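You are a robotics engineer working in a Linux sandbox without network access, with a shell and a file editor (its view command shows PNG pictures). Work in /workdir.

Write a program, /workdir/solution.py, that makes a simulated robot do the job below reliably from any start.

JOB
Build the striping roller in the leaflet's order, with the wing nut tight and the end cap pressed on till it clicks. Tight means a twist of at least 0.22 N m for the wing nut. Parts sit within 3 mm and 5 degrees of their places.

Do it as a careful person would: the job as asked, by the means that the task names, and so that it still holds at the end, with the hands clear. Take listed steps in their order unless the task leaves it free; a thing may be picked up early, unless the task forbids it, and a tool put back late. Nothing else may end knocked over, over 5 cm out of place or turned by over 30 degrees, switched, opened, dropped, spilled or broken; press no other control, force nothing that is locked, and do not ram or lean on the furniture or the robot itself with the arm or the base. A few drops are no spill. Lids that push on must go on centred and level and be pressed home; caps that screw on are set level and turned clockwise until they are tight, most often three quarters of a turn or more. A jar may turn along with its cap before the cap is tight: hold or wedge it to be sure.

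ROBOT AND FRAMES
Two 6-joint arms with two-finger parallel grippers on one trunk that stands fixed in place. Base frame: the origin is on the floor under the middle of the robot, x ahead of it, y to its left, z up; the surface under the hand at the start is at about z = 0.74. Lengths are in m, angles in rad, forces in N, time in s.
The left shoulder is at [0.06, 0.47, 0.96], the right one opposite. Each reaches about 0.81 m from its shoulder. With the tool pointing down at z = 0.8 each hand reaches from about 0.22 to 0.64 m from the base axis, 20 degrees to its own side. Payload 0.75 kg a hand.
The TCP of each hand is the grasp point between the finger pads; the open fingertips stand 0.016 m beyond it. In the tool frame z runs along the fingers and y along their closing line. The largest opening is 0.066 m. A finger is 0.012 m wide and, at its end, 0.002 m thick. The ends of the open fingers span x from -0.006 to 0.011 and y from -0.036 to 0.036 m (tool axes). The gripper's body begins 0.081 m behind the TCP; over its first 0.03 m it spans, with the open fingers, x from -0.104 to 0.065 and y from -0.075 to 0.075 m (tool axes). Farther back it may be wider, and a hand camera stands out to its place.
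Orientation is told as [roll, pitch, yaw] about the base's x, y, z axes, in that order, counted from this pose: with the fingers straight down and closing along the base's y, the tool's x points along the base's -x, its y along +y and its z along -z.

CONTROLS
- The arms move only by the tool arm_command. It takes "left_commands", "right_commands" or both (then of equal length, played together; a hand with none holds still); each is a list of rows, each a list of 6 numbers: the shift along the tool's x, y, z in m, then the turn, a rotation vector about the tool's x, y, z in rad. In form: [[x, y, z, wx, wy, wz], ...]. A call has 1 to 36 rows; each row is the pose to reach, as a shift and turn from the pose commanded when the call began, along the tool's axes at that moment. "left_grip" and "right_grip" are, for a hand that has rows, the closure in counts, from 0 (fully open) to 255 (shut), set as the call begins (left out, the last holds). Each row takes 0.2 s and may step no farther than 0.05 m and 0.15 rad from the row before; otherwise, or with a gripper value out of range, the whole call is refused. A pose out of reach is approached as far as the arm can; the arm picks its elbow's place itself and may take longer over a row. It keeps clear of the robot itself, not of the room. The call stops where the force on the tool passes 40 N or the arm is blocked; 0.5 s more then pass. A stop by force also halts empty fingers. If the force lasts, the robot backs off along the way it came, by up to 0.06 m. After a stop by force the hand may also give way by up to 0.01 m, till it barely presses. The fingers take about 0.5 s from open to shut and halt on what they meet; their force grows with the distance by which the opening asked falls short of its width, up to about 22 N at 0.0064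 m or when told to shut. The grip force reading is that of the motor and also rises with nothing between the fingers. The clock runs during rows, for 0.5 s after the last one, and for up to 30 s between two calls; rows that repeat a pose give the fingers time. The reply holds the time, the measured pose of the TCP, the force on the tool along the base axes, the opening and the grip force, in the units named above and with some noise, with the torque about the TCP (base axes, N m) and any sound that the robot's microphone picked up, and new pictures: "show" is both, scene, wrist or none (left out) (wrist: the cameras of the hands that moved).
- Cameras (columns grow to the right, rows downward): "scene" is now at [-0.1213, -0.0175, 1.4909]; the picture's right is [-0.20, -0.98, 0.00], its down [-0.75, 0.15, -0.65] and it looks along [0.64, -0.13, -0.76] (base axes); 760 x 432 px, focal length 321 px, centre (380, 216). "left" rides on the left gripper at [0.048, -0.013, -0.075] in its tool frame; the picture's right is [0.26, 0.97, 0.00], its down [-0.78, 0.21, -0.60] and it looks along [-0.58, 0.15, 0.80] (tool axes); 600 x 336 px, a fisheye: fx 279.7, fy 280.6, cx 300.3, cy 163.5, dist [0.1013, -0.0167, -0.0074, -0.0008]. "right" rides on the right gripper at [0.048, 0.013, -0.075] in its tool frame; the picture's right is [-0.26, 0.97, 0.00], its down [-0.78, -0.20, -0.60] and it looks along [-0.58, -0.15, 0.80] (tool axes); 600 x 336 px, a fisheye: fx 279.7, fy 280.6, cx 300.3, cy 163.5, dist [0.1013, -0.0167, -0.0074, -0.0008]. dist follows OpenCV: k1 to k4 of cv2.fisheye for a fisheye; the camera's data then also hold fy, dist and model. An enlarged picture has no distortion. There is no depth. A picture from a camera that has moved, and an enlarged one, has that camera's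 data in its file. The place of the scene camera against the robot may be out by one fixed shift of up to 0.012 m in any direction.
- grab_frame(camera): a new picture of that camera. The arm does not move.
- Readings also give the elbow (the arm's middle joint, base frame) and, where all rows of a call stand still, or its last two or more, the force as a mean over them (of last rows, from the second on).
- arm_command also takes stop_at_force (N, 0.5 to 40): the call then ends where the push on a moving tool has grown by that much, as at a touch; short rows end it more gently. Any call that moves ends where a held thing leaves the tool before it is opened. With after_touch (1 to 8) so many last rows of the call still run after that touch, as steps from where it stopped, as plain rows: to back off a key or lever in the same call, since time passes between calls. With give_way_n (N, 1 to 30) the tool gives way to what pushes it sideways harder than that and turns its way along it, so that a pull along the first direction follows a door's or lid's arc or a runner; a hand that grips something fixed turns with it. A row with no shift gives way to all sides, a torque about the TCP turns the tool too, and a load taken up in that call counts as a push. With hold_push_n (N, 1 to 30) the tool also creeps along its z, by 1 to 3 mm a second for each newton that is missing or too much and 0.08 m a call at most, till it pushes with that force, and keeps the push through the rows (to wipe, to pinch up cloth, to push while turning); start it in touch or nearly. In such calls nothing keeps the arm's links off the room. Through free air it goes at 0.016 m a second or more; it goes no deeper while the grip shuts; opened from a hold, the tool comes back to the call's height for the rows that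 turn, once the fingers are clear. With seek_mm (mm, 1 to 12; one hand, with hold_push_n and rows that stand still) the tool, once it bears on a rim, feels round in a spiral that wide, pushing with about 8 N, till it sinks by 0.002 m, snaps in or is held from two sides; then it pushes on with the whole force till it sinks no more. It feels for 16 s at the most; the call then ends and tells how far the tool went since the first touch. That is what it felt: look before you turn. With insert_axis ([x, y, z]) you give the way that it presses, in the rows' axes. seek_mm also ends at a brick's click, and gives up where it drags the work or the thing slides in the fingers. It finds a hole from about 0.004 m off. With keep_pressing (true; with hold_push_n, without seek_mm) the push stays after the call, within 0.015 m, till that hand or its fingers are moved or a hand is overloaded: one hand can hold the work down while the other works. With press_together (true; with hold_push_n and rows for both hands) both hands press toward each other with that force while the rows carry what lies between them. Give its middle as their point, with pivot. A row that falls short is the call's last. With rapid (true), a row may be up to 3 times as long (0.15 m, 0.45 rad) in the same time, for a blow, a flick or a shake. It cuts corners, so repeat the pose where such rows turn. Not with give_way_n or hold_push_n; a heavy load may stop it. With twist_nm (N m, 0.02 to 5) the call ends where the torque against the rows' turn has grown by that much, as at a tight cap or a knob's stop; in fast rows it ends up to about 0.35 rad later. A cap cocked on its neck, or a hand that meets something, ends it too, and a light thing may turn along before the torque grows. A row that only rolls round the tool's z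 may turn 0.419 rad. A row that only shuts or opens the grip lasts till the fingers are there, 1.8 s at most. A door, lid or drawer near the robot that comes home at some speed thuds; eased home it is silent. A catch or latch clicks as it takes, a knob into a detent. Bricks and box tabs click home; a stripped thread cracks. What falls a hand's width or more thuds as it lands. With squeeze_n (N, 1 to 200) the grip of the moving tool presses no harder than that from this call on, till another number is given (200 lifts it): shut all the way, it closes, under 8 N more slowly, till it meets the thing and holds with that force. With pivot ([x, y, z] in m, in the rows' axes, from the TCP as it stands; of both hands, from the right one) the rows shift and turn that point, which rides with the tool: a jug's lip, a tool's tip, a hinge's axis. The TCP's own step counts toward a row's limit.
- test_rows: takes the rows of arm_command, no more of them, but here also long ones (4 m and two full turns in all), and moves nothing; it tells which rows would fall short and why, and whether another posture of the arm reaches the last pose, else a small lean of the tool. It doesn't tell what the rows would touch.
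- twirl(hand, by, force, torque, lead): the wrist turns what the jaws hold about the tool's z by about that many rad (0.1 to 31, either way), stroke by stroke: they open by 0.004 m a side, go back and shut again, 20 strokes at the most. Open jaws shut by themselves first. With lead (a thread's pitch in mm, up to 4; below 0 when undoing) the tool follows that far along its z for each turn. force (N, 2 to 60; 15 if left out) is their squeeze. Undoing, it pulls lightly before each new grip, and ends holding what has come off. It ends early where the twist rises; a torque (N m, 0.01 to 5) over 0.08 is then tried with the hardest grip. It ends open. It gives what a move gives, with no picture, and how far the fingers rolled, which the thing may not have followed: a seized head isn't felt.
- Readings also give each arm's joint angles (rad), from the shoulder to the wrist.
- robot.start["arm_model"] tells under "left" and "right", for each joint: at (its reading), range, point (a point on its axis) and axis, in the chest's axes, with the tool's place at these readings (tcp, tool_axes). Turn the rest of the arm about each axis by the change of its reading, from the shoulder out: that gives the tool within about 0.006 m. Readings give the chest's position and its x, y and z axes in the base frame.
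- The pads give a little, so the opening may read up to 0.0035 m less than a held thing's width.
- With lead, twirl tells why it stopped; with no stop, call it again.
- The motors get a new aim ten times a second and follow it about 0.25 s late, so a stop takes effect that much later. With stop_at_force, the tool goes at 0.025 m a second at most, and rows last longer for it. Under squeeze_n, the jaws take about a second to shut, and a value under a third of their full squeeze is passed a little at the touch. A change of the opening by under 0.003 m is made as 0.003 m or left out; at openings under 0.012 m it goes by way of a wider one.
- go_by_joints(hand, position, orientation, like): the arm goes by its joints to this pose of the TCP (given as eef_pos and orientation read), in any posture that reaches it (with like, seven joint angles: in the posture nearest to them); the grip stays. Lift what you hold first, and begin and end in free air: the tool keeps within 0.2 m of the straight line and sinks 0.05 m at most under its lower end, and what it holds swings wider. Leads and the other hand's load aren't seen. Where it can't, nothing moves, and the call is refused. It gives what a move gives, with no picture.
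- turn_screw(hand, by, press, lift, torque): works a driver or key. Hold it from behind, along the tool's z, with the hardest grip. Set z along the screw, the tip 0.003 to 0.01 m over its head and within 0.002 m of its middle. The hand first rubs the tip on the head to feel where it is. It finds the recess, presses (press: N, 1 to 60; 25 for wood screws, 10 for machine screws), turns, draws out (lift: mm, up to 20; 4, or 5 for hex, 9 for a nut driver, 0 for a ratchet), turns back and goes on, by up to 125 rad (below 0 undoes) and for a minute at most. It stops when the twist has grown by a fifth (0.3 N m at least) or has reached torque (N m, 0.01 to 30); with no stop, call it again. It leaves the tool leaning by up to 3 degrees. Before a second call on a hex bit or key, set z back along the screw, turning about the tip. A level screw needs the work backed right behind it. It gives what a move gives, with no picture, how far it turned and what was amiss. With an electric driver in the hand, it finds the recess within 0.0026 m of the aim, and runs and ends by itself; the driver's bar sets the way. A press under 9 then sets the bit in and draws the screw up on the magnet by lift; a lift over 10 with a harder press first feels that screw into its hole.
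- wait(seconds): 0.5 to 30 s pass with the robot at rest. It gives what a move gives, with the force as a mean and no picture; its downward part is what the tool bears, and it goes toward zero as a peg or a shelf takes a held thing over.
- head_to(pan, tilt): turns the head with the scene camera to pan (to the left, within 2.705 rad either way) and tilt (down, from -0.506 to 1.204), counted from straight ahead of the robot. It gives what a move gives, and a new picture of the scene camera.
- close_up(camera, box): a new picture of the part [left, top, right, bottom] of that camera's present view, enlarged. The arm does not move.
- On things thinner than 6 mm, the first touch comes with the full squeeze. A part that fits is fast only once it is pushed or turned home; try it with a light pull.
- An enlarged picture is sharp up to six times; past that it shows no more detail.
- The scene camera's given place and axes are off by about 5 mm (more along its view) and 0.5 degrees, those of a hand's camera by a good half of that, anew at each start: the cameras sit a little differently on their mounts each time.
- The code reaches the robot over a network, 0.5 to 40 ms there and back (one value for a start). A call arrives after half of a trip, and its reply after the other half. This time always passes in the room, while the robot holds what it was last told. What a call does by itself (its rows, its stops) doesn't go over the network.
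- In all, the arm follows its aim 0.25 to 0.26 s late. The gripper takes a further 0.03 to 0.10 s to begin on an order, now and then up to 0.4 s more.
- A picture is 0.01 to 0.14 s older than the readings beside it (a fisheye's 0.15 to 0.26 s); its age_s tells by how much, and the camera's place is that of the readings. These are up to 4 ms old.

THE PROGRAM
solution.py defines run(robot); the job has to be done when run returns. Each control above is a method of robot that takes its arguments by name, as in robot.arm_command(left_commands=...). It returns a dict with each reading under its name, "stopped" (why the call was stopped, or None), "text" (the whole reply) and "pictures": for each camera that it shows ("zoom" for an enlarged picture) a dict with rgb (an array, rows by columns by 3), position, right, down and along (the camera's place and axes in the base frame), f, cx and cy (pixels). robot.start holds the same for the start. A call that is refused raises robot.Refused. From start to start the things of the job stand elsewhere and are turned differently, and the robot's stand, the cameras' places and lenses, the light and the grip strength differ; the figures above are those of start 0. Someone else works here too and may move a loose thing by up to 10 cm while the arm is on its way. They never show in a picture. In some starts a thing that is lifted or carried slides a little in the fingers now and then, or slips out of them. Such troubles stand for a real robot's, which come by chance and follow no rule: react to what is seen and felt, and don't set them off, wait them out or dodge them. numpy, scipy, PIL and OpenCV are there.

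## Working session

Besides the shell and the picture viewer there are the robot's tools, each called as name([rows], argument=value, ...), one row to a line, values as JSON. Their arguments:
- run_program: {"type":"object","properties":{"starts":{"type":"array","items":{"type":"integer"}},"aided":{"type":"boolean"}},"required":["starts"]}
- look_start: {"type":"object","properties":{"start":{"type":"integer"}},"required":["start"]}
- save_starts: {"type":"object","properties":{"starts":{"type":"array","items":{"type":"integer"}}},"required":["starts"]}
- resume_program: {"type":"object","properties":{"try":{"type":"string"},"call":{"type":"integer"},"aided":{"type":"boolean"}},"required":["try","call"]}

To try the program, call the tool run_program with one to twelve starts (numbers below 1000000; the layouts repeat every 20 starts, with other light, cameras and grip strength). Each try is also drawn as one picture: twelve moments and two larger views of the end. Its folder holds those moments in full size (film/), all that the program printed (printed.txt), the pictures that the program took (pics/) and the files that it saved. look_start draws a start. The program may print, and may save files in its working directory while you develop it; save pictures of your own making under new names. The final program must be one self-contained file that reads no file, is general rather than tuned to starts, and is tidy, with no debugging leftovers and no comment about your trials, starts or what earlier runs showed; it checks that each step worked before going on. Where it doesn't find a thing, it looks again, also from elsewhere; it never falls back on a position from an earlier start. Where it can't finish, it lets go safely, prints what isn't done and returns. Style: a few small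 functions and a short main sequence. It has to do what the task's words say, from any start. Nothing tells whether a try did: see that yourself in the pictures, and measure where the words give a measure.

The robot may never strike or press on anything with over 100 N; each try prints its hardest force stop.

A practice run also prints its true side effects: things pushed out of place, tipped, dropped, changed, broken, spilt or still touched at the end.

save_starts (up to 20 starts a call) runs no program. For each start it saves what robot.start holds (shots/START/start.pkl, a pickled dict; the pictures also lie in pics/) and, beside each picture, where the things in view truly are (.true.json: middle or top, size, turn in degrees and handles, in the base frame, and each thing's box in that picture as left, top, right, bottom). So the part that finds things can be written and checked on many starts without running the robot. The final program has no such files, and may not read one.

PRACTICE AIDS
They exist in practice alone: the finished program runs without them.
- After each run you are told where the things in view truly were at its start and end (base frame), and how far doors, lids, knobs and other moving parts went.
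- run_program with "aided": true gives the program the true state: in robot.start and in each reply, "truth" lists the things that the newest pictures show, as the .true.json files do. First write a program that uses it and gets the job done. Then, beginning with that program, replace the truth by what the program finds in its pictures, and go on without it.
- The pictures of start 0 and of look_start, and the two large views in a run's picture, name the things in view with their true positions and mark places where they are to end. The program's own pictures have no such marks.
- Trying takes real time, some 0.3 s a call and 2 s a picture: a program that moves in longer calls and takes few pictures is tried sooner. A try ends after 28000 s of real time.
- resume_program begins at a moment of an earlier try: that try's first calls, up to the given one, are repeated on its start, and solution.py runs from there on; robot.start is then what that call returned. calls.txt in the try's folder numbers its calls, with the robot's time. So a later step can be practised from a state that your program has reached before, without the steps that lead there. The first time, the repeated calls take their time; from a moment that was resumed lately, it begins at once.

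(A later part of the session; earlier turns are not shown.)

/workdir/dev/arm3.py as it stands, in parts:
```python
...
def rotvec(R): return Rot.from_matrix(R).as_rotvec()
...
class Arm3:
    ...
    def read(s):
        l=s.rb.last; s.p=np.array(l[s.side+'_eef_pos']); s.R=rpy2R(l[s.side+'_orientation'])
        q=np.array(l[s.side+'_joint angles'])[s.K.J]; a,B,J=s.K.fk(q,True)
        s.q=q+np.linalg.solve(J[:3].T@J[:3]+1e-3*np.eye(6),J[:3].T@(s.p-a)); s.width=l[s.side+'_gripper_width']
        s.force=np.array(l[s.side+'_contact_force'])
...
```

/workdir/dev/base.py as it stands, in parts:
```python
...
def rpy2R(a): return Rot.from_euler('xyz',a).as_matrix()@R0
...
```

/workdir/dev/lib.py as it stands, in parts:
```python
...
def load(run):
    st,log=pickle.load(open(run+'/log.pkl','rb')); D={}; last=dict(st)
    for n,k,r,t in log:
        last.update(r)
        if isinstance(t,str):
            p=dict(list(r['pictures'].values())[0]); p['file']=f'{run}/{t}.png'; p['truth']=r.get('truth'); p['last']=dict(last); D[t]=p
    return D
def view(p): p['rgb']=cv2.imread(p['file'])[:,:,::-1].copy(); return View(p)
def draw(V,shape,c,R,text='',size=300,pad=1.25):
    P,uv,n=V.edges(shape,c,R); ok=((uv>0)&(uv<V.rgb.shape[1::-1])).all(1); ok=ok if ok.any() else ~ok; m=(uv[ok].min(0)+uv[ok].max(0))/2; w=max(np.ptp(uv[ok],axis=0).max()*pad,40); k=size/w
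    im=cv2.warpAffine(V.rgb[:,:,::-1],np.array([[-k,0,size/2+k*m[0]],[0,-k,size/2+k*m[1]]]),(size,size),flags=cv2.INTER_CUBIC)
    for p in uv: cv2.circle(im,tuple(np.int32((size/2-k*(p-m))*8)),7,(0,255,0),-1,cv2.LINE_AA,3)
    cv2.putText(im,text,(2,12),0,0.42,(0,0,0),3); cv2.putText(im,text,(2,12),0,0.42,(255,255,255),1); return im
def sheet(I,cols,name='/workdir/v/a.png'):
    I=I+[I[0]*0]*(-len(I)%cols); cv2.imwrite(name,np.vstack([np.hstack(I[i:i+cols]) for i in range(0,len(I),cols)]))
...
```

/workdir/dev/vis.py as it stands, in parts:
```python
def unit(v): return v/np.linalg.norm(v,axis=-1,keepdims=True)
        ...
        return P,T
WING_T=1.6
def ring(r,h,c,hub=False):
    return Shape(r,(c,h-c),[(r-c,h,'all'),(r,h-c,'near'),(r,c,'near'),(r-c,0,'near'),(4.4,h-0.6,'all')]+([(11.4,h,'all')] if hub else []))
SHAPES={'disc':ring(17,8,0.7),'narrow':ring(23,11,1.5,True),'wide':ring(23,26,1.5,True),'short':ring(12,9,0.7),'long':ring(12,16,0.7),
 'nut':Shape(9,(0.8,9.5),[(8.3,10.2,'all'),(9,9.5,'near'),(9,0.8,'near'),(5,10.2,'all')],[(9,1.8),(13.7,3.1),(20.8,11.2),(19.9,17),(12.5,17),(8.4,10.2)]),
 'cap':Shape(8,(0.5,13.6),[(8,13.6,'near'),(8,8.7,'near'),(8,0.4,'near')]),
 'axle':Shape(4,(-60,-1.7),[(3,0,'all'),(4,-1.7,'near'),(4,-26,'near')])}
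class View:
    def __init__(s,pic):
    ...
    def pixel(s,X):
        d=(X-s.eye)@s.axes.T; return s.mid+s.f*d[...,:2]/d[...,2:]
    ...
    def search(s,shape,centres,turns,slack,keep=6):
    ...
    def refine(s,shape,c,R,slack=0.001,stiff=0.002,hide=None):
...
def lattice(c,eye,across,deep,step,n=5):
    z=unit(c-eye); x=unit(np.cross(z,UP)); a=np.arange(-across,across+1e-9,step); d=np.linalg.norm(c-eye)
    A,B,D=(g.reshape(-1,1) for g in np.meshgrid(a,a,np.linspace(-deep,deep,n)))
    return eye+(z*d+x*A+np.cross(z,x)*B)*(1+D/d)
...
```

View /workdir/v/a.png

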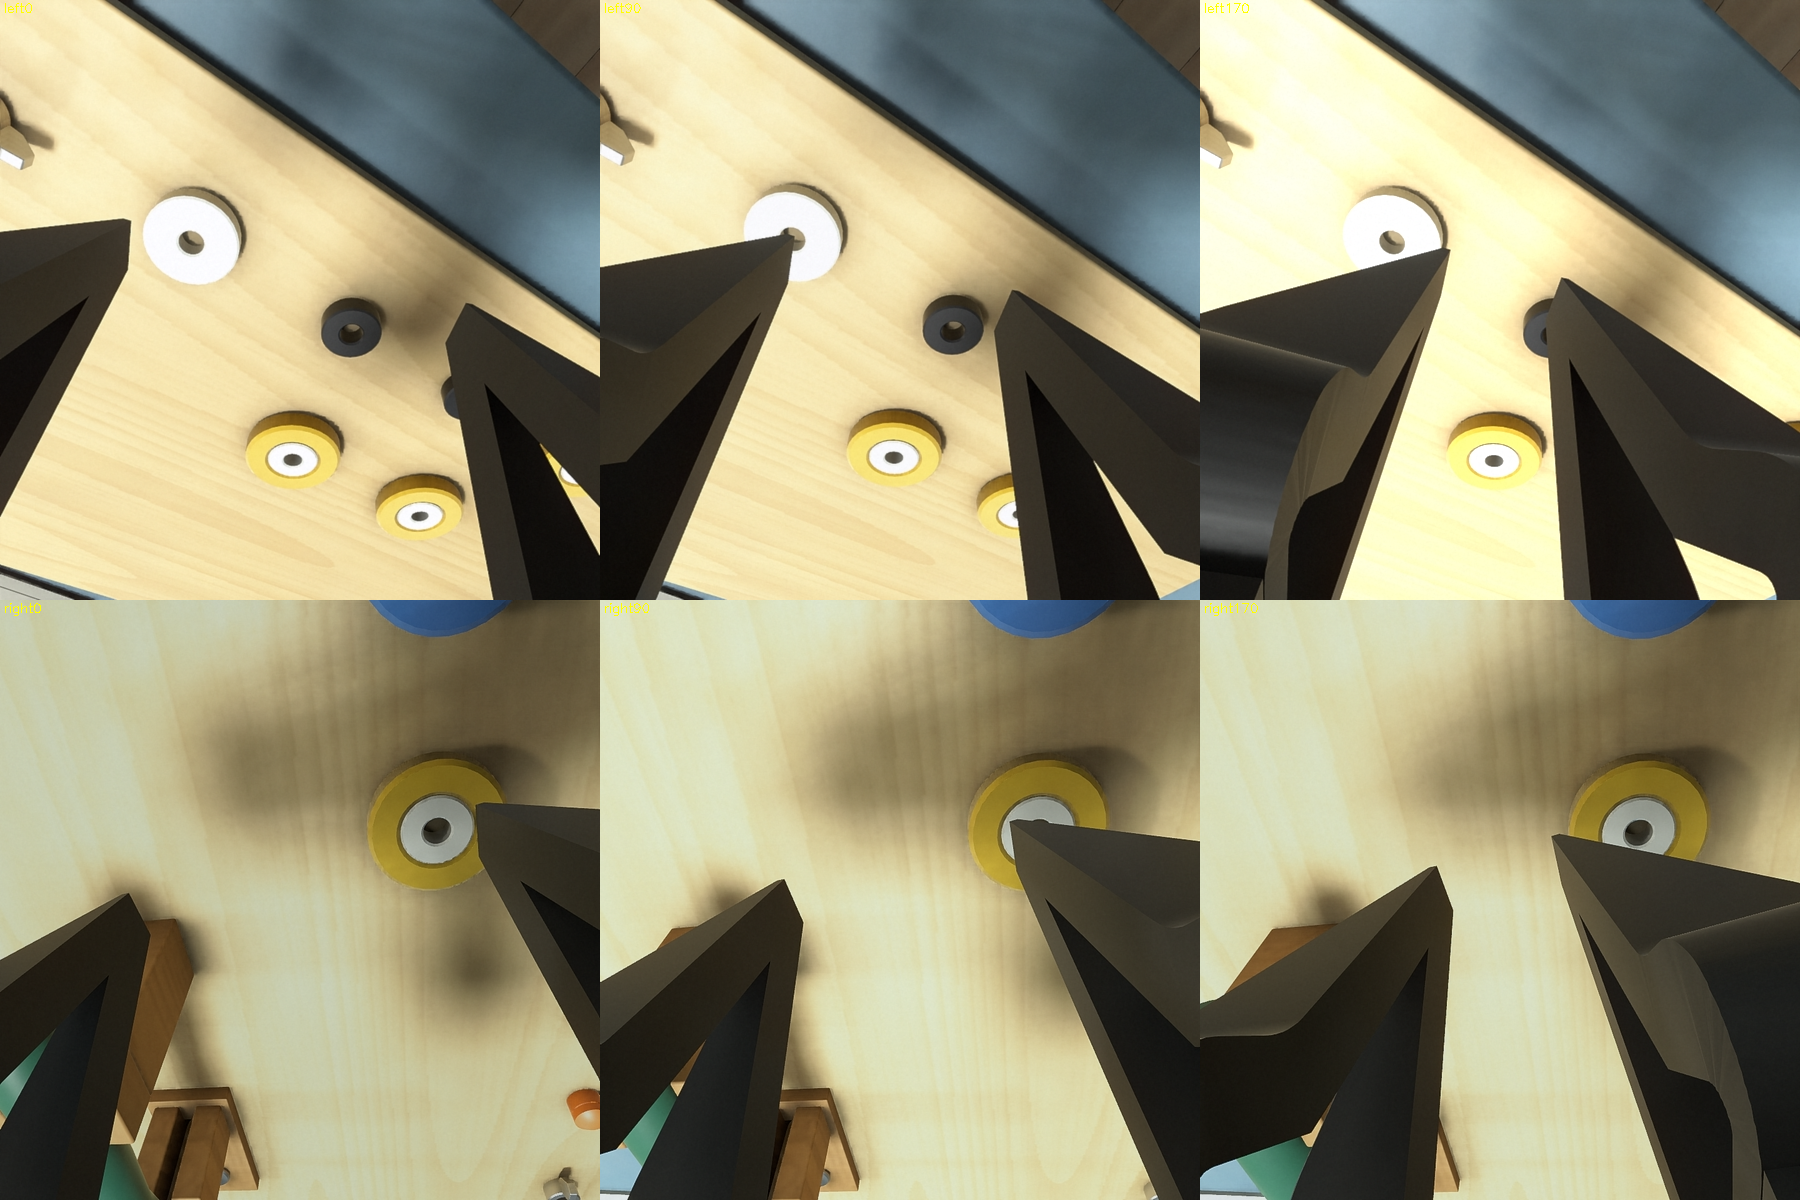

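```bash
cd /workdir; cat > /tmp/f.py <<'E'
exec(open('/workdir/dev/lib.py').read())
from scipy.optimize import least_squares
D=load('runs/017_start0')
K={'left0':[[(131,221),(127,267),(0,232),(0,506)],[(467,303),(446,342),(600,380),(488,600)]],'left170':[[(250,250),(243,297),(0,316),(146,600)],[(362,278),(350,322),(600,436),(367,600)]],
'right0':[[(129,294),(150,335),(0,375),(100,600)],[(476,203),(480,254),(600,210),(600,477)]],'right170':[[(237,267),(253,310),(0,437),(237,600)],[(352,236),(361,281),(600,282),(477,600)]]}
Vs={n:view(D[n]) for n in K}
def res(p):
    o=[]
    for n,F in K.items():
        side='left' if n[0]=='l' else 'right'; l=D[n]['last']; R=rpy2R(l[side+'_orientation']); t=np.array(l[side+'_eef_pos'])+R@(p[:3] if side=='left' else p[3:6])/1000; w=l[side+'_gripper_width']*500
        for sg,(A,B,C,E) in zip((-1,1),F):
            f=lambda x,y,z:Vs[n].pixel(t+R@np.array([x,sg*(w+y),z])/1000)
            a,b=f(5,p[6],16),f(p[7],p[6],p[8]); a2=f(5,p[6]+1.5,16); c=f(p[9],p[10],0); e=f(p[11],p[12],-10)
            cr=lambda u,v,x:(lambda d,e:d[0]*e[1]-d[1]*e[0])(unit(v-u),np.array(x)-u)
            o+=[*(a-A),*(b-B),cr(a2,c,C),cr(b,e,E)]
    return np.array(o)
r=least_squares(res,[0]*6+[0,-5,16,7,6,-8,0]); print(r.x.round(2),np.abs(r.fun).round(1))
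E
python3 /tmp/f.py
```

```text
[  1.09  -0.2    0.63   4.55   1.54   0.7   -0.12  -4.63  15.79   6.42  11.58 -14.61   2.55] [1.1 1.1 0.9 1.1 2.7 4.6 2.  0.2 2.9 0.6 3.2 6.3 2.  0.1 1.1 2.1 4.9 6.  1.3 0.8 2.1 2.5 6.3 2.6 0.  2.7 0.2 2.1 5.9 1.1 1.8 2.1 1.4 1.7 5.1 0.2 2.1 2.1 1.9
 0.9 7.4 1.1 2.2 0.3 3.4 2.5 4.7 2.6]
```

```bash
cd /workdir/dev; python3 - <<'E'
s=open('vis.py').read()
s=s.replace("WING_T=1.6\n",'''WING_T=1.6
class Wire:
    def __init__(s,lines):
        t=np.linspace(0.1,0.9,12)[:,None]; L=np.array(lines)/1000
        s.P=np.vstack([a+(b-a)*t for a,b in L]); s.T=np.repeat(unit(L[:,1]-L[:,0]),len(t),0); s.G=np.repeat(np.arange(len(L)),len(t))
    def outline(s,eye): return s.P,s.T
FINGERS=Wire([[(x,g*(33+y),z) for x,y,z in l] for g in (-1,1) for l in ([(0,1.5,0),(1,8.5,-11)],[(0,0,0),(-9.7,0,-0.2)],[(-9.7,0,-0.2),(-15,1.3,-13.8)])])
''')
open('vis.py','w').write(s)
E
cat > /tmp/f.py <<'E'
exec(open('/workdir/dev/lib.py').read())
I=[]
for s in (0,4):
  D=load(f'runs/017_start{s}')
  for side in ('left','right'):
    p=D[side+'0']; V=view(p); l=p['last']; R=rpy2R(l[side+'_orientation']); t=np.array(l[side+'_eef_pos']); c0=t+R@[0.005,0,0.016]
    C=V.search(FINGERS,lattice(c0,V.eye,0.008,0.008,0.001,9),[R],0.0008,3)
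    sc,c,R2=max((V.refine(FINGERS,c,R,stiff=0.3) for _,c,R in C),key=lambda f:f[0])
    print(sc,R.T@(c-c0)*1000,rotvec(R.T@R2)*1000); I.append(draw(V,FINGERS,c,R2,'',450,1.1))
sheet(I,4)
E
cd ..; python3 /tmp/f.py
```

```text
0.8651152171960663 [ 0.5093 -0.4556  2.0908] [ 0.1379 -0.041  -0.2556]
0.6886341991604135 [4.3352 1.1039 1.8879] [ 0.3197 -0.0137 -0.6161]
0.7985177533622624 [ 3.5612  1.7152 -1.847 ] [-0.3287 -0.0417  0.6088]
0.8375969831685874 [ 1.9296 -2.1228 -0.5212] [ 0.1336 -0.0501 -0.2417]
```

View /workdir/v/a.png

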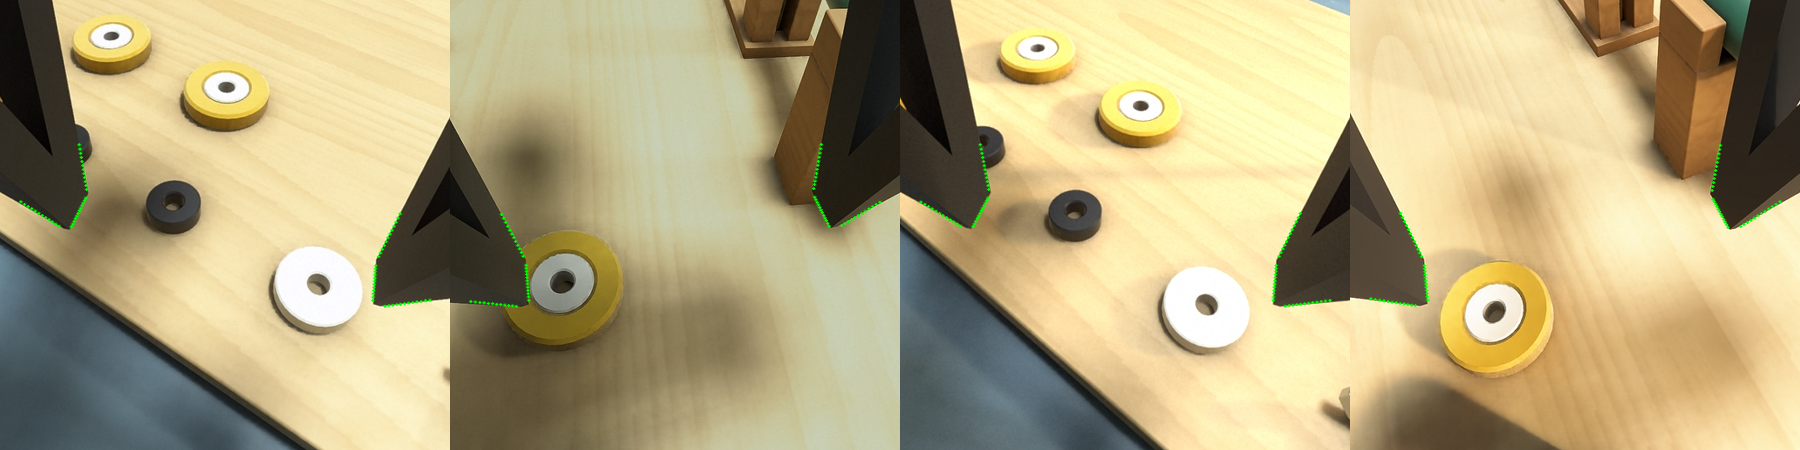

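```bash
cd /workdir; ls dev runs; wc -l dev/*.py; cat dev/base.py dev/kin.py dev/arm3.py
```

```text
dev:
arm2.py
arm3.py
base.py
e1.py
e10.py
e11.py
e2.py
e3.py
e4.py
e5.py
e6.py
e7.py
e8.py
e9.py
kin.py
lib.py
mont.py
plot.py
t1.py
t2.py
vis.py

runs:
002_start0
003_start1
003_start2
003_start3
003_start4
003_start5
003_start6
004_start0
005_start0
006_start1
007_start1
008_start1
009_start0
009_start1
009_start2
010_start0
010_start1
010_start2
011_start0
012_start0
013_start0
014_start1
015_start0
016_start0
016_start1
016_start2
016_start3
016_start4
016_start5
016_start6
016_start7
016_start8
016_start9
017_start0
017_start4
   69 dev/arm2.py
   86 dev/arm3.py
   51 dev/base.py
   23 dev/e1.py
   16 dev/e10.py
    6 dev/e11.py
   15 dev/e2.py
   13 dev/e3.py
   14 dev/e4.py
   27 dev/e5.py
   19 dev/e6.py
    4 dev/e7.py
   15 dev/e8.py
    5 dev/e9.py
   30 dev/kin.py
   18 dev/lib.py
   12 dev/mont.py
   15 dev/plot.py
   44 dev/t1.py
   66 dev/t2.py
   88 dev/vis.py
  636 total
import numpy as np, cv2, pickle, time
from scipy.spatial.transform import Rotation as Rot
np.set_printoptions(precision=4,suppress=True,linewidth=160)
R0=np.diag([-1.,1,-1])
def rpy2R(a): return Rot.from_euler('xyz',a).as_matrix()@R0
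def R2rpy(R): return Rot.from_matrix(R@R0).as_euler('xyz')
def aim(az,tilt,roll=0): return rpy2R([0,-np.radians(tilt),np.radians(az)])@Rot.from_rotvec([0,0,np.radians(roll)]).as_matrix()
class Log:
    def __init__(s,robot):
        s.r=robot; s.start=robot.start; s.Refused=robot.Refused; s.log=[]; s.last=dict(robot.start)
    def __getattr__(s,n):
        def f(tag=None,**k):
            r=getattr(s.r,n)(**k)
            q={a:b for a,b in r.items() if a!='pictures'}
            q['pictures']={c:{a:b for a,b in p.items() if a!='rgb'} for c,p in r.get('pictures',{}).items()}
            s.log.append((n,k,q,tag)); s.last.update(r)
            return r
        return f
    def dump(s,name='log.pkl'):
        st={a:b for a,b in s.start.items() if a!='pictures'}
        pickle.dump((st,s.log),open(name,'wb'))
class Arm:
    def __init__(s,robot,side):
        s.rb=robot; s.side=side; s.p,s.R=s.meas()
    def meas(s):
        l=s.rb.last; return np.array(l[s.side+'_eef_pos']),rpy2R(l[s.side+'_orientation'])
    def joints(s,p,R,**k):
        r=s.rb.go_by_joints(hand=s.side,position=list(map(float,p)),orientation=list(map(float,R2rpy(R))),tag=(s.side,np.array(p),R),**k)
        s.p,s.R=np.array(p,float),R; return r
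    def row(s,p,R): return [float(x) for x in np.r_[s.R.T@(np.array(p)-s.p),Rot.from_matrix(s.R.T@R).as_rotvec()]]
    def path(s,poses,grip=None,**k):
        rows=[s.row(p,R) for p,R in poses]
        k[s.side+'_commands']=rows
        if grip is not None: k[s.side+'_grip']=grip
        r=s.rb.arm_command(tag=(s.side,np.array(poses[-1][0]),poses[-1][1]),**k)
        s.p,s.R=np.array(poses[-1][0],float),poses[-1][1]
        return r
    def to(s,p,R=None,step=0.03,hold=0,**k):
        R=s.R if R is None else R; p=np.array(p,float)
        w=Rot.from_matrix(s.R.T@R).as_rotvec()
        n=int(max(1,np.ceil(np.linalg.norm(p-s.p)/step),np.ceil(np.linalg.norm(w)/0.12)))
        P=[(s.p+(p-s.p)*t,s.R@Rot.from_rotvec(w*t).as_matrix()) for t in np.arange(1,n+1)/n]
        P+=P[-1:]*hold
        for i in range(0,len(P),36): r=s.path(P[i:i+36],**k)
        return r
def project(p,X):
    d=np.array(X)-p['position']; x,y,z=d@p['right'],d@p['down'],d@p['along']
    if p.get('model')=='fisheye':
        r=np.hypot(x,y); t=np.arctan2(r,z); k=p['dist']; td=t*(1+k[0]*t**2+k[1]*t**4+k[2]*t**6+k[3]*t**8)
        return np.stack([p['cx']+p['f']*td*x/r,p['cy']+p['fy']*td*y/r],-1)
    return np.stack([p['cx']+p['f']*x/z,p['cy']+p.get('fy',p['f'])*y/z],-1)
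class Kin:
    def __init__(s,start,side):
        m=start['arm_model'][side]; J=[0,1,3,4,5,6]; s.J=J
        c=np.array(start['chest position'])
        s.at=np.array(m['at'])[J]; s.pt=np.array(m['point'])[J]+c
        a=np.array(m['axis'])[J]; s.ax=a/np.linalg.norm(a,axis=1)[:,None]
        s.p0=np.array(m['tcp'])+c; s.R0=Rot.from_matrix(np.array(m['tool_axes']).T).as_matrix()
        s.range=np.array(m['range'])[J]
    def fk(s,q,jac=False):
        R=np.eye(3); t=np.zeros(3); A=[];P=[]
        for a,p,M in zip(s.ax,s.pt,Rot.from_rotvec(s.ax*(q-s.at)[:,None]).as_matrix()):
            A.append(R@a); P.append(R@p+t)
            t=t+R@(p-M@p); R=R@M
        p=R@s.p0+t; Rt=R@s.R0
        if not jac: return p,Rt
        A=np.array(A); return p,Rt,np.vstack([np.cross(A,p-np.array(P)).T,A.T])
    def ik(s,p,R,q):
        q=np.array(q,float)
        for i in range(40):
            a,B,J=s.fk(q,True); e=np.r_[p-a,Rot.from_matrix(R@B.T).as_rotvec()]
            if np.abs(e).max()<1e-6: break
            d=np.linalg.solve(J.T@J+1e-7*np.eye(6),J.T@e); q+=d*min(1,0.3/np.abs(d).max())
        return q
def grav(K,q):
    R=np.eye(3); t=np.zeros(3); P=[]
    for a,p,M in zip(K.ax,K.pt,Rot.from_rotvec(K.ax*(q-K.at)[:,None]).as_matrix()):
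        P.append(R@p+t); t=t+R@(p-M@p); R=R@M
    tcp,_,J=K.fk(q,True); e,w=P[2],P[4]; s=P[1]
    C=[(0.79,s+(e-s)*0.7,2),(0.74,(e+w)/2,3),(0.115,w,5),(0.65,w+0.5*(tcp-w),6)]
    return np.array([sum(np.cross(c-P[j],[0,0,-9.81*m])@J[3:,j] for m,c,n in C if j<n) for j in range(6)])
UP=np.array([0,0,1.])
def turn(v): return Rot.from_rotvec(v).as_matrix()
def rotvec(R): return Rot.from_matrix(R).as_rotvec()
class Short(Exception): pass
class Arm3:
    def __init__(s,rb,side):
        s.rb=rb; s.side=side; s.K=Kin(rb.start,side); s.sh=s.K.pt[1]
        s.q=s.K.at.copy(); s.read(); s.cp,s.cR=s.p.copy(),s.R.copy(); s.slip=np.zeros(6); s.bias=np.zeros(6)
    def read(s):
        l=s.rb.last; s.p=np.array(l[s.side+'_eef_pos']); s.R=rpy2R(l[s.side+'_orientation'])
        q=np.array(l[s.side+'_joint angles'])[s.K.J]; a,B,J=s.K.fk(q,True)
        s.q=q+np.linalg.solve(J[:3].T@J[:3]+1e-3*np.eye(6),J[:3].T@(s.p-a)); s.width=l[s.side+'_gripper_width']
        s.force=np.array(l[s.side+'_contact_force'])
    def az(s,p): return np.degrees(np.arctan2(p[1]-s.sh[1],p[0]-s.sh[0]))
    def out(s,p): d=np.r_[(np.array(p)-s.sh)[:2],0]; return d/np.linalg.norm(d)
    def solve(s,p,tilt,roll=0,yaw=None,q=None):
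        free=[0,1,2,4,5] if yaw is None else [0,1,2,3,4,5]
        R=aim(s.az(p)+(yaw or 0),tilt,roll); q=np.array([-np.radians(s.az(p)) if s.side=='left' else s.q[0],0.4,1.5,0,0.6,0]) if q is None else q.copy()
        if yaw is None: q[3]=0
        for i in range(60):
            a,B,J=s.K.fk(q,True); e=np.r_[p-a,0.2*rotvec(R@B.T)]; J=np.vstack([J[:3],0.2*J[3:]])[:,free]
            d=np.linalg.solve(J.T@J+1e-7*np.eye(len(free)),J.T@e); q[free]+=d*min(1,0.3/(np.abs(d).max()+1e-12))
            if np.abs(d).max()<1e-6: break
        if np.abs(e).max()>1e-3 or q[2]<0.25: raise Short(f'{p} {tilt} {q}')
        return q
    def offs(s,q,slip):
        t=grav(s.K,q)
        c=np.array([0,-4-2.17*t[1],-2.6*t[2],0,-1.5,0]); h=np.array([2+0.2*t[1],3.5+1.65*t[1],2.2*t[2],0,2.5,0])
        return (c+h*slip)/1000+s.bias
    def send(s,poses,grip=None,**k):
        P=[]; p0,Ra=s.cp,s.cR
        for p,R in poses:
            w=rotvec(Ra.T@R); n=int(max(1,np.ceil(np.linalg.norm(p-p0)/0.048),np.ceil(np.linalg.norm(w)/0.145)))
            P+=[(p0+(p-p0)*t,Ra@turn(w*t)) for t in np.arange(1,n+1)/n]; p0,Ra=p,R
        if grip is not None: k[s.side+'_grip']=int(grip)
        for i in range(0,len(P),36):
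            k[s.side+'_commands']=[np.r_[s.cR.T@(p-s.cp),rotvec(s.cR.T@R)].tolist() for p,R in P[i:i+36]]
            r=s.rb.arm_command(tag=(s.side,*P[i:i+36][-1]),**k); s.cp,s.cR=P[i:i+36][-1]; s.read()
            t=[l for l in r['text'].split('\n') if not l.startswith(('left_','right_','chest','head','clock')) and 'joints allow' not in l]
            if t: print('   >>',len(s.rb.log),t)
            if 'out of reach' in r['text'] or r['stopped']: raise Short(r['text'])
        return r
    def play(s,Q,hold=1,**k):
        q=s.q; out=[]; slip=s.slip.copy()
        for qn in Q:
            new=np.clip(slip+(qn-q)/0.0007,-1,1)
            if not out and np.abs(new-slip)[1:3].max()>0.5: out.append(s.K.fk(np.r_[q[:3],qn[3],q[4],qn[5]]+s.offs(q,new)) if np.abs(qn-q)[[3,5]].max()<0.02 else s.K.fk(q+s.offs(q,new)))
            slip=new; q=qn; out.append(s.K.fk(q+s.offs(q,slip)))
        s.slip=slip; s.goal=q
        return s.send(out+out[-1:]*hold,**k)
    def line(s,p,tilt=None,roll=None,step=0.03,**k):
        tilt=s.tilt if tilt is None else tilt; roll=s.roll if roll is None else roll
        p=np.array(p,float); d=np.linalg.norm(p-s.p)
        n=int(max(1,np.ceil(d/step),np.ceil(abs(tilt-s.tilt)/6),np.ceil(abs(roll-s.roll)/6)))
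        T=list(np.arange(1,n+1)/n)
        if d/n>0.004: T=T[:-1]+[1-0.4/n,1-0.1/n,1]
        Q=[]; q=s.q
        for t in T: q=s.solve(s.p+(p-s.p)*t,s.tilt+(tilt-s.tilt)*t,s.roll+(roll-s.roll)*t,q=q); Q.append(q)
        s.tilt,s.roll=tilt,roll
        return s.play(Q,**k)
    def settle(s,p,tol=0.0007,n=4):
        for i in range(n):
            if np.linalg.norm(s.p-p)<tol: break
            s.line(p)
        return np.linalg.norm(s.p-p)
    def grip(s,g,n=3,**k): return s.send([(s.cp,s.cR)]*n,grip=g,**k)
    def jump(s,p,tilt,roll=0,yaw=None):
        q=s.solve(np.array(p,float),tilt,roll,yaw); s.slip=np.sign(q-s.q); q=q+s.offs(q,s.slip); p,R=s.K.fk(q)
        like=np.zeros(7); like[s.K.J]=q
        r=s.rb.go_by_joints(hand=s.side,position=p.tolist(),orientation=R2rpy(R).tolist(),like=like.tolist())
        s.cp,s.cR=p,R; s.tilt,s.roll=tilt,roll; s.read(); return r
def snap(rb,name,cam,box=None):
    r=rb.close_up(camera=cam,box=[float(b) for b in box]) if box is not None else rb.grab_frame(camera=cam)
    p=r['pictures']['zoom' if box is not None else cam]
    cv2.imwrite(name+'.png',p['rgb'][:,:,::-1]); rb.log[-1]=rb.log[-1][:3]+(name,)
    return r
def truth(r,name,near):
    T=[t for t in r.get('truth',[]) if t['name']==name]
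    return min(T,key=lambda t:np.linalg.norm(np.array(t['centre'])-near)) if T else None
def spy(rb,name,X,w=45):
    u,v=project(rb.scene,X); return snap(rb,name,'scene',[u-w*1.76,v-w,u+w*1.76,v+w])
def run(robot):
    rb=Log(robot)
    try: main(rb)
    except Short as e: print('SHORT',str(e)[-400:])
    finally: rb.dump()
```

```bash
cd /workdir; cat dev/vis.py dev/t2.py dev/lib.py dev/e11.py
```

```text
def unit(v): return v/np.linalg.norm(v,axis=-1,keepdims=True)
class Shape:
    def __init__(s,r,side,circles,wing=None): s.r=r/1000; s.side=np.array(side)/1000; s.circles=circles; s.wing=wing
    def outline(s,eye):
        """Points and tangents of the edges seen from eye (own frame)."""
        a0=np.arctan2(eye[1],eye[0]); half=np.arccos(min(0.99,s.r/np.hypot(*eye[:2]))); P=[];T=[];G=[]
        for g,(r,z,arc) in enumerate(s.circles):
            lo,hi={'all':(-np.pi,np.pi),'near':(-half,half),'far':(half,2*np.pi-half)}[arc]; n=int(8+1.1*(hi-lo)*r**0.75)
            a=a0+lo+(hi-lo)*(np.arange(n)+0.5)/n
            P.append(np.c_[r*np.cos(a),r*np.sin(a),np.full(n,z)]/1000); T.append(np.c_[-np.sin(a),np.cos(a),0*a]); G+=[g]*n
        z=np.linspace(*s.side,int(8+600*np.ptp(s.side)))
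        for a in (a0-half,a0+half):
            P.append(np.c_[0*z+s.r*np.cos(a),0*z+s.r*np.sin(a),z]); T.append(np.tile([0,0,1.],(len(z),1))); G+=[-1]*len(z)
        P,T,G=np.vstack(P),np.vstack(T),np.array(G)
        if s.wing is not None:
            W=np.array(s.wing,float); t=np.linspace(0.15,0.85,4)[:,None]; ww=[];tt=[];gg=[]
            for sx in (-1,1):
                for sy in (-1,1):
                    for k,(a,b) in enumerate(zip(W,W[1:])):
                        A,B=(np.array([sx*v[0],sy*WING_T,v[1]])/1000 for v in (a,b)); out=np.array([sx*(b-a)[1],0,-(b-a)[0]])
                        if sy*eye[1]>WING_T/1000 or out@(eye-A)>0: ww.append(A+(B-A)*t); tt.append(np.tile(unit(B-A),(4,1))); gg+=[10+k]*4
            P,T,G=np.vstack([P]+ww),np.vstack([T]+tt),np.r_[G,gg]
        s.G=G
        return P,T
WING_T=1.6
class Wire:
    def __init__(s,lines):
        t=np.linspace(0.1,0.9,12)[:,None]; L=np.array(lines)/1000
        s.P=np.vstack([a+(b-a)*t for a,b in L]); s.T=np.repeat(unit(L[:,1]-L[:,0]),len(t),0); s.G=np.repeat(np.arange(len(L)),len(t))
    def outline(s,eye): return s.P,s.T
FINGERS=Wire([[(x,g*(33+y),z) for x,y,z in l] for g in (-1,1) for l in ([(0,1.5,0),(1,8.5,-11)],[(0,0,0),(-9.7,0,-0.2)],[(-9.7,0,-0.2),(-15,1.3,-13.8)])])
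def ring(r,h,c,hub=False):
    return Shape(r,(c,h-c),[(r-c,h,'all'),(r,h-c,'near'),(r,c,'near'),(r-c,0,'near'),(4.4,h-0.6,'all')]+([(11.4,h,'all')] if hub else []))
SHAPES={'disc':ring(17,8,0.7),'narrow':ring(23,11,1.5,True),'wide':ring(23,26,1.5,True),'short':ring(12,9,0.7),'long':ring(12,16,0.7),
 'nut':Shape(9,(0.8,9.5),[(8.3,10.2,'all'),(9,9.5,'near'),(9,0.8,'near'),(5,10.2,'all')],[(9,1.8),(13.7,3.1),(20.8,11.2),(19.9,17),(12.5,17),(8.4,10.2)]),
 'cap':Shape(8,(0.5,13.6),[(8,13.6,'near'),(8,8.7,'near'),(8,0.4,'near')]),
 'axle':Shape(4,(-60,-1.7),[(3,0,'all'),(4,-1.7,'near'),(4,-26,'near')])}
class View:
    def __init__(s,pic):
        s.eye=np.array(pic['position']); s.axes=np.array([pic['right'],pic['down'],pic['along']]); s.f=pic['f']; s.mid=np.array([pic['cx'],pic['cy']])
        s.rgb=pic['rgb']; s.log=cv2.GaussianBlur(np.log(pic['rgb'].astype(np.float32)+30),(0,0),1.2)
    def pixel(s,X):
        d=(X-s.eye)@s.axes.T; return s.mid+s.f*d[...,:2]/d[...,2:]
    def sample(s,uv,img=None):
        uv=uv.astype(np.float32); return cv2.remap(s.log if img is None else img,uv[...,0],uv[...,1],cv2.INTER_LINEAR,borderMode=cv2.BORDER_REPLICATE)
    def edges(s,shape,c,R):
        P,T=shape.outline((s.eye-c)@R); P=P@R.T; uv=s.pixel(c+P); t=unit(s.pixel(c+P+1e-4*T@R.T)-uv)
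        return P,uv,np.c_[-t[:,1],t[:,0]]
    def search(s,shape,centres,turns,slack,keep=6):
        k=s.f*slack/np.linalg.norm(centres.mean(0)-s.eye); sc=min(1,2/k)
        im=cv2.resize(s.log,None,fx=sc,fy=sc,interpolation=cv2.INTER_AREA); gx,gy=(cv2.Sobel(im,-1,a,1-a)/8 for a in (1,0))
        g=np.array([((gx*np.cos(a)+gy*np.sin(a))**2).sum(2) for a in np.arange(12)*np.pi/12]); m=g.max(0)
        g=(g>0.88*m)*m/(m+0.035**2)
        M=np.array([cv2.GaussianBlur(cv2.dilate(x,np.ones((3,3))),(0,0),1.2) for x in g.astype(np.float32)]); M[:,[0,-1]]=M[:,:,[0,-1]]=0
        C=((centres-s.eye)@s.axes.T).astype(np.float32); S=[]
        for R in turns:
            P,_,n=s.edges(shape,centres.mean(0),R); P,n=P[::2],n[::2]; b=np.round(np.arctan2(n[:,1],n[:,0])*12/np.pi).astype(int)%12; P=(P@s.axes.T).astype(np.float32)
            w=np.float32(s.f*sc)/(C[:,2:]+P[:,2]); u,v=(np.clip((C[:,i:i+1]+P[:,i])*w+np.float32((s.mid[i]+0.5)*sc),0,M.shape[2-i]-1).astype(np.int32) for i in (0,1))
            S.append(M[b,v,u].mean(1))
        S=np.array(S); best=S.max(0); out=[]
        for _ in range(keep):
            i=best.argmax(); out.append((best[i],centres[i],turns[S[:,i].argmax()])); best[np.linalg.norm(centres-centres[i],axis=1)<4*slack]=-1
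        return out
    def refine(s,shape,c,R,slack=0.001,stiff=0.002,hide=None):
        c0,R0_=c,R
        for sig in np.geomspace(slack,0.00012,12):
            P,uv,n=s.edges(shape,c,R); k=s.f/np.linalg.norm(c-s.eye); sig=max(sig*k,1.0); t=np.arange(-int(2.5*sig)-2,int(2.5*sig)+3)
            prof=s.sample(uv[:,None]+n[:,None]*t[:,None]); g=np.linalg.norm(prof[:,2:]-prof[:,:-2],axis=2)/2
            a,m,b=g[:,:-2],g[:,1:-1],g[:,2:]; peak=(m>a)&(m>=b); at=t[2:-2]+0.5*(a-b)/np.minimum(a+b-2*m,-1e-9)*peak
            w=peak*m**2/(m**2+0.02**2)*np.exp(-0.5*(at/sig)**2); i=w.argmax(1); e=at[np.arange(len(i)),i]; w=w.max(1)
            inside=((uv>3)&(uv<np.array(s.rgb.shape[1::-1])-4)).all(1)
            if hide is not None: inside&=~hide(c+P)
            w=w*inside
            J=np.stack([((s.pixel(c+P+1e-5*d)-uv)*n).sum(1)*1e5 for d in [*np.eye(3),*(np.cross(x,P) for x in np.eye(3))]],1)
            pr=np.r_[[0.01*k]*3,[stiff*k]*3]**2
            d=np.linalg.solve(J.T@(J*w[:,None])+np.diag(pr),J.T@(w*e)+pr*np.r_[c0-c,rotvec(R0_@R.T)])
            c=c+d[:3]; R=turn(d[3:])@R
        s.dbg=(uv,n,e,w,shape.G,k)
        return w.sum()/max(inside.sum(),0.6*len(w)),c,R
def lattice(c,eye,across,deep,step,n=5):
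    z=unit(c-eye); x=unit(np.cross(z,UP)); a=np.arange(-across,across+1e-9,step); d=np.linalg.norm(c-eye)
    A,B,D=(g.reshape(-1,1) for g in np.meshgrid(a,a,np.linspace(-deep,deep,n)))
    return eye+(z*d+x*A+np.cross(z,x)*B)*(1+D/d)
def locate(V,shape,c,R,across,deep,lean,yaws=(0,),hide=None,keep=6):
    z=unit((c-V.eye)*[1,1,0]); x=np.cross(z,UP); L=[-lean,0,lean] if lean else [0]
    turns=[turn(a*z+b*x)@R@turn(y*UP) for a in L for b in L for y in yaws]
    C=V.search(shape,lattice(c,V.eye,across,deep,0.001),turns,0.0008,keep)
    return max((V.refine(shape,c,R,hide=hide) for _,c,R in C),key=lambda f:f[0])
AX=np.array([0.6069,-0.0384,0.927]); TILT=45
ORDER=['end disc','narrow foam ring','short spacer','narrow foam ring','long spacer','wide foam ring','long spacer','narrow foam ring','short spacer','narrow foam ring','end disc']
H={'end disc':.008,'narrow foam ring':.011,'short spacer':.009,'long spacer':.016,'wide foam ring':.026,'wing nut':0.017,'end cap':0.016}
HOME={'left':[0.42,0.30,0.97],'right':[0.36,-0.22,0.97]}; SPOT=np.array([0.40,0.02,0.756])
ZB={}
def free(r,name):
    return [t for t in r['truth'] if t['name']==name and np.linalg.norm(np.array(t['centre'])[:2]-AX[:2])>0.02]
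def stack(rb): return sorted([(t['centre'][2],t['name'],t['centre'][:2],t['tilt'],t['yaw']) for t in rb.grab_frame(camera='scene')['truth'] if np.linalg.norm(np.array(t['centre'])[:2]-AX[:2])<0.02])
def touch(A,g):
    for k in range(14):
        z=0.783-0.002*k; A.line(np.r_[g[:2],z])
        if A.p[2]-z>0.003: break
    ZB[A.side]=A.p[2]+0.002; print('touch',A.side,A.p[2],k)
BOX=[190,0,410,220]
def pick(rb,A,name,c,n,ahead=0.005):
    for k in range(4):
        u=A.out(c); g=np.r_[(c-ahead*u)[:2],ZB.get(A.side,0.78)]
        A.line(np.r_[(g-0.015*u)[:2],max(A.p[2]-0.05,0.87)],TILT,step=0.04)
        if k==0: snap(rb,f'{n}_h',A.side)
        A.line(g-0.015*u+0.035*UP)
        r=snap(rb,f'{n}_a{k}',A.side,BOX); t=truth(r,name,c); c2=np.array(t['centre'])
        if np.linalg.norm(c2-c)<0.002: break
        print('moved',c,c2); c=c2; A.line(A.p+0.06*UP)
        if np.linalg.norm((c-A.sh)[:2])>0.715: return False
    if A.side not in ZB: touch(A,g); g[2]=ZB[A.side]; A.line(g+0.006*UP)
    else: A.line(g+0.004*UP)
    A.line(g); snap(rb,f'{n}_b',A.side,BOX)
    A.grip(255,5); A.z=A.p[2]
    A.line(A.p+0.08*UP); r=snap(rb,f'{n}_d',A.side,BOX); t=truth(r,name,A.p); d=(t['centre']-A.p)*1000
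    print(n,name,A.side,'width',A.width,'held',np.round([d@u,d@np.cross(UP,u),d[2]],1),t['tilt'])
    return A.width>0.005
def relay(rb,L,name,c,n):
    if not pick(rb,L,name,c,f'{n}L'): L.grip(0); return
    g=SPOT-0.008*L.out(SPOT); L.line(np.r_[g[:2],0.85]); L.line(np.r_[g[:2],L.z]); L.grip(0,4); L.line(L.p+0.08*UP); L.line(HOME['left'],step=0.04)
def fetch(rb,L,R,name,n):
    for k in range(5):
        c=np.array(min(free(rb.grab_frame(camera='scene'),name),key=lambda t:np.linalg.norm(np.array(t['centre'])-R.sh))['centre'])
        if np.linalg.norm((c-R.sh)[:2])>0.70: R.line(HOME['right'],step=0.04); relay(rb,L,name,c,f'{n}_{k}'); continue
        if pick(rb,R,name,c,f'{n}_{k}R'): return
        R.grip(0)
    raise Short('fetch')
def both(rb,name,cam='left',X=AX,w=50):
    p=rb.grab_frame(camera=cam)['pictures'][cam]; u,v=project(p,X); return snap(rb,name,cam,[u-w,v-w,u+w,v+w])
def thread(rb,A,name,n,depth=0.016):
    h=H[name]; u=A.out(AX); B=np.array([u,np.cross(UP,u),UP])
    A.line(np.r_[A.p[:2],0.975],step=0.04); A.line(AX-0.008*u+0.032*UP); rng=np.random.default_rng(len(rb.log)); ax=AX.copy()
    for j in range(10):
        for k in range(4):
            t=truth(rb.grab_frame(camera=A.side),name,A.p); e=ax+(h/2+0.003)*UP-t['centre']
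            if np.abs(e[:2]).max()<0.0008 and abs(e[2])<0.0016: break
            if np.linalg.norm(e)>0.04: raise Short('lost')
            A.line(A.p+e)
        snap(rb,f'{n}_e{j}',A.side,[225,10,375,160]); g=A.p.copy(); c0=np.array(t['centre'])
        A.line(g-0.010*UP,step=0.003); r=snap(rb,f'{n}_f{j}',A.side,[225,10,375,160]); t=truth(r,name,A.p)
        print('  peck',j,k,np.round(B@(c0-AX)*1000,1),np.round(B@(t['centre']-AX-h/2*UP)*1000,1),np.round(B@(A.p-g)*1000,1),t['tilt'],truth(r,'roller frame',AX)['centre'])
        if t['centre'][2]-h/2<AX[2]-0.0025: break
        A.line(g+0.002*UP); ax=AX+np.r_[rng.uniform(-1,1,2)*0.001*min(1+j/2,2),0]
    else: raise Short('peck')
    if depth: A.line(A.p-depth*UP,step=0.004); snap(rb,f'{n}_g',A.side,[225,10,375,160])
def letgo(rb,A,n):
    A.grip(0,4); A.line(A.p-0.04*A.out(AX)+0.05*UP); snap(rb,f'{n}_k',A.side); print('  let go',stack(rb)[-1:])
def setup(rb,head=True):
    L=Arm3(rb,'left'); R=Arm3(rb,'right')
    R.jump(HOME['right'],TILT); L.jump(HOME['left'],TILT)
    rb.scene=rb.head_to(pan=0.0,tilt=0.75)['pictures']['scene']
    return L,R
import sys,glob,os
for f in ('base','kin','arm3','vis'): exec(open(f'/workdir/dev/{f}.py').read())
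def load(run):
    st,log=pickle.load(open(run+'/log.pkl','rb')); D={}; last=dict(st)
    for n,k,r,t in log:
        last.update(r)
        if isinstance(t,str):
            p=dict(list(r['pictures'].values())[0]); p['file']=f'{run}/{t}.png'; p['truth']=r.get('truth'); p['last']=dict(last); D[t]=p
    return D
def view(p): p['rgb']=cv2.imread(p['file'])[:,:,::-1].copy(); return View(p)
def draw(V,shape,c,R,text='',size=300,pad=1.25):
    P,uv,n=V.edges(shape,c,R); ok=((uv>0)&(uv<V.rgb.shape[1::-1])).all(1); ok=ok if ok.any() else ~ok; m=(uv[ok].min(0)+uv[ok].max(0))/2; w=max(np.ptp(uv[ok],axis=0).max()*pad,40); k=size/w
    im=cv2.warpAffine(V.rgb[:,:,::-1],np.array([[-k,0,size/2+k*m[0]],[0,-k,size/2+k*m[1]]]),(size,size),flags=cv2.INTER_CUBIC)
    for p in uv: cv2.circle(im,tuple(np.int32((size/2-k*(p-m))*8)),7,(0,255,0),-1,cv2.LINE_AA,3)
    cv2.putText(im,text,(2,12),0,0.42,(0,0,0),3); cv2.putText(im,text,(2,12),0,0.42,(255,255,255),1); return im
def sheet(I,cols,name='/workdir/v/a.png'):
    I=I+[I[0]*0]*(-len(I)%cols); cv2.imwrite(name,np.vstack([np.hstack(I[i:i+cols]) for i in range(0,len(I),cols)]))
NAMES={'disc':'end disc','narrow':'narrow foam ring','wide':'wide foam ring','short':'short spacer','long':'long spacer','nut':'wing nut','cap':'end cap'}
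def main(rb):
    L=Arm3(rb,'left'); R=Arm3(rb,'right')
    R.jump([0.38,-0.14,0.86],0); L.jump([0.52,0.22,0.86],5)
    for A in (L,R):
        for g in (0,90,170):
            A.grip(g,6); snap(rb,f'{A.side}{g}',A.side,[165,0,435,270]); print(A.width)
```

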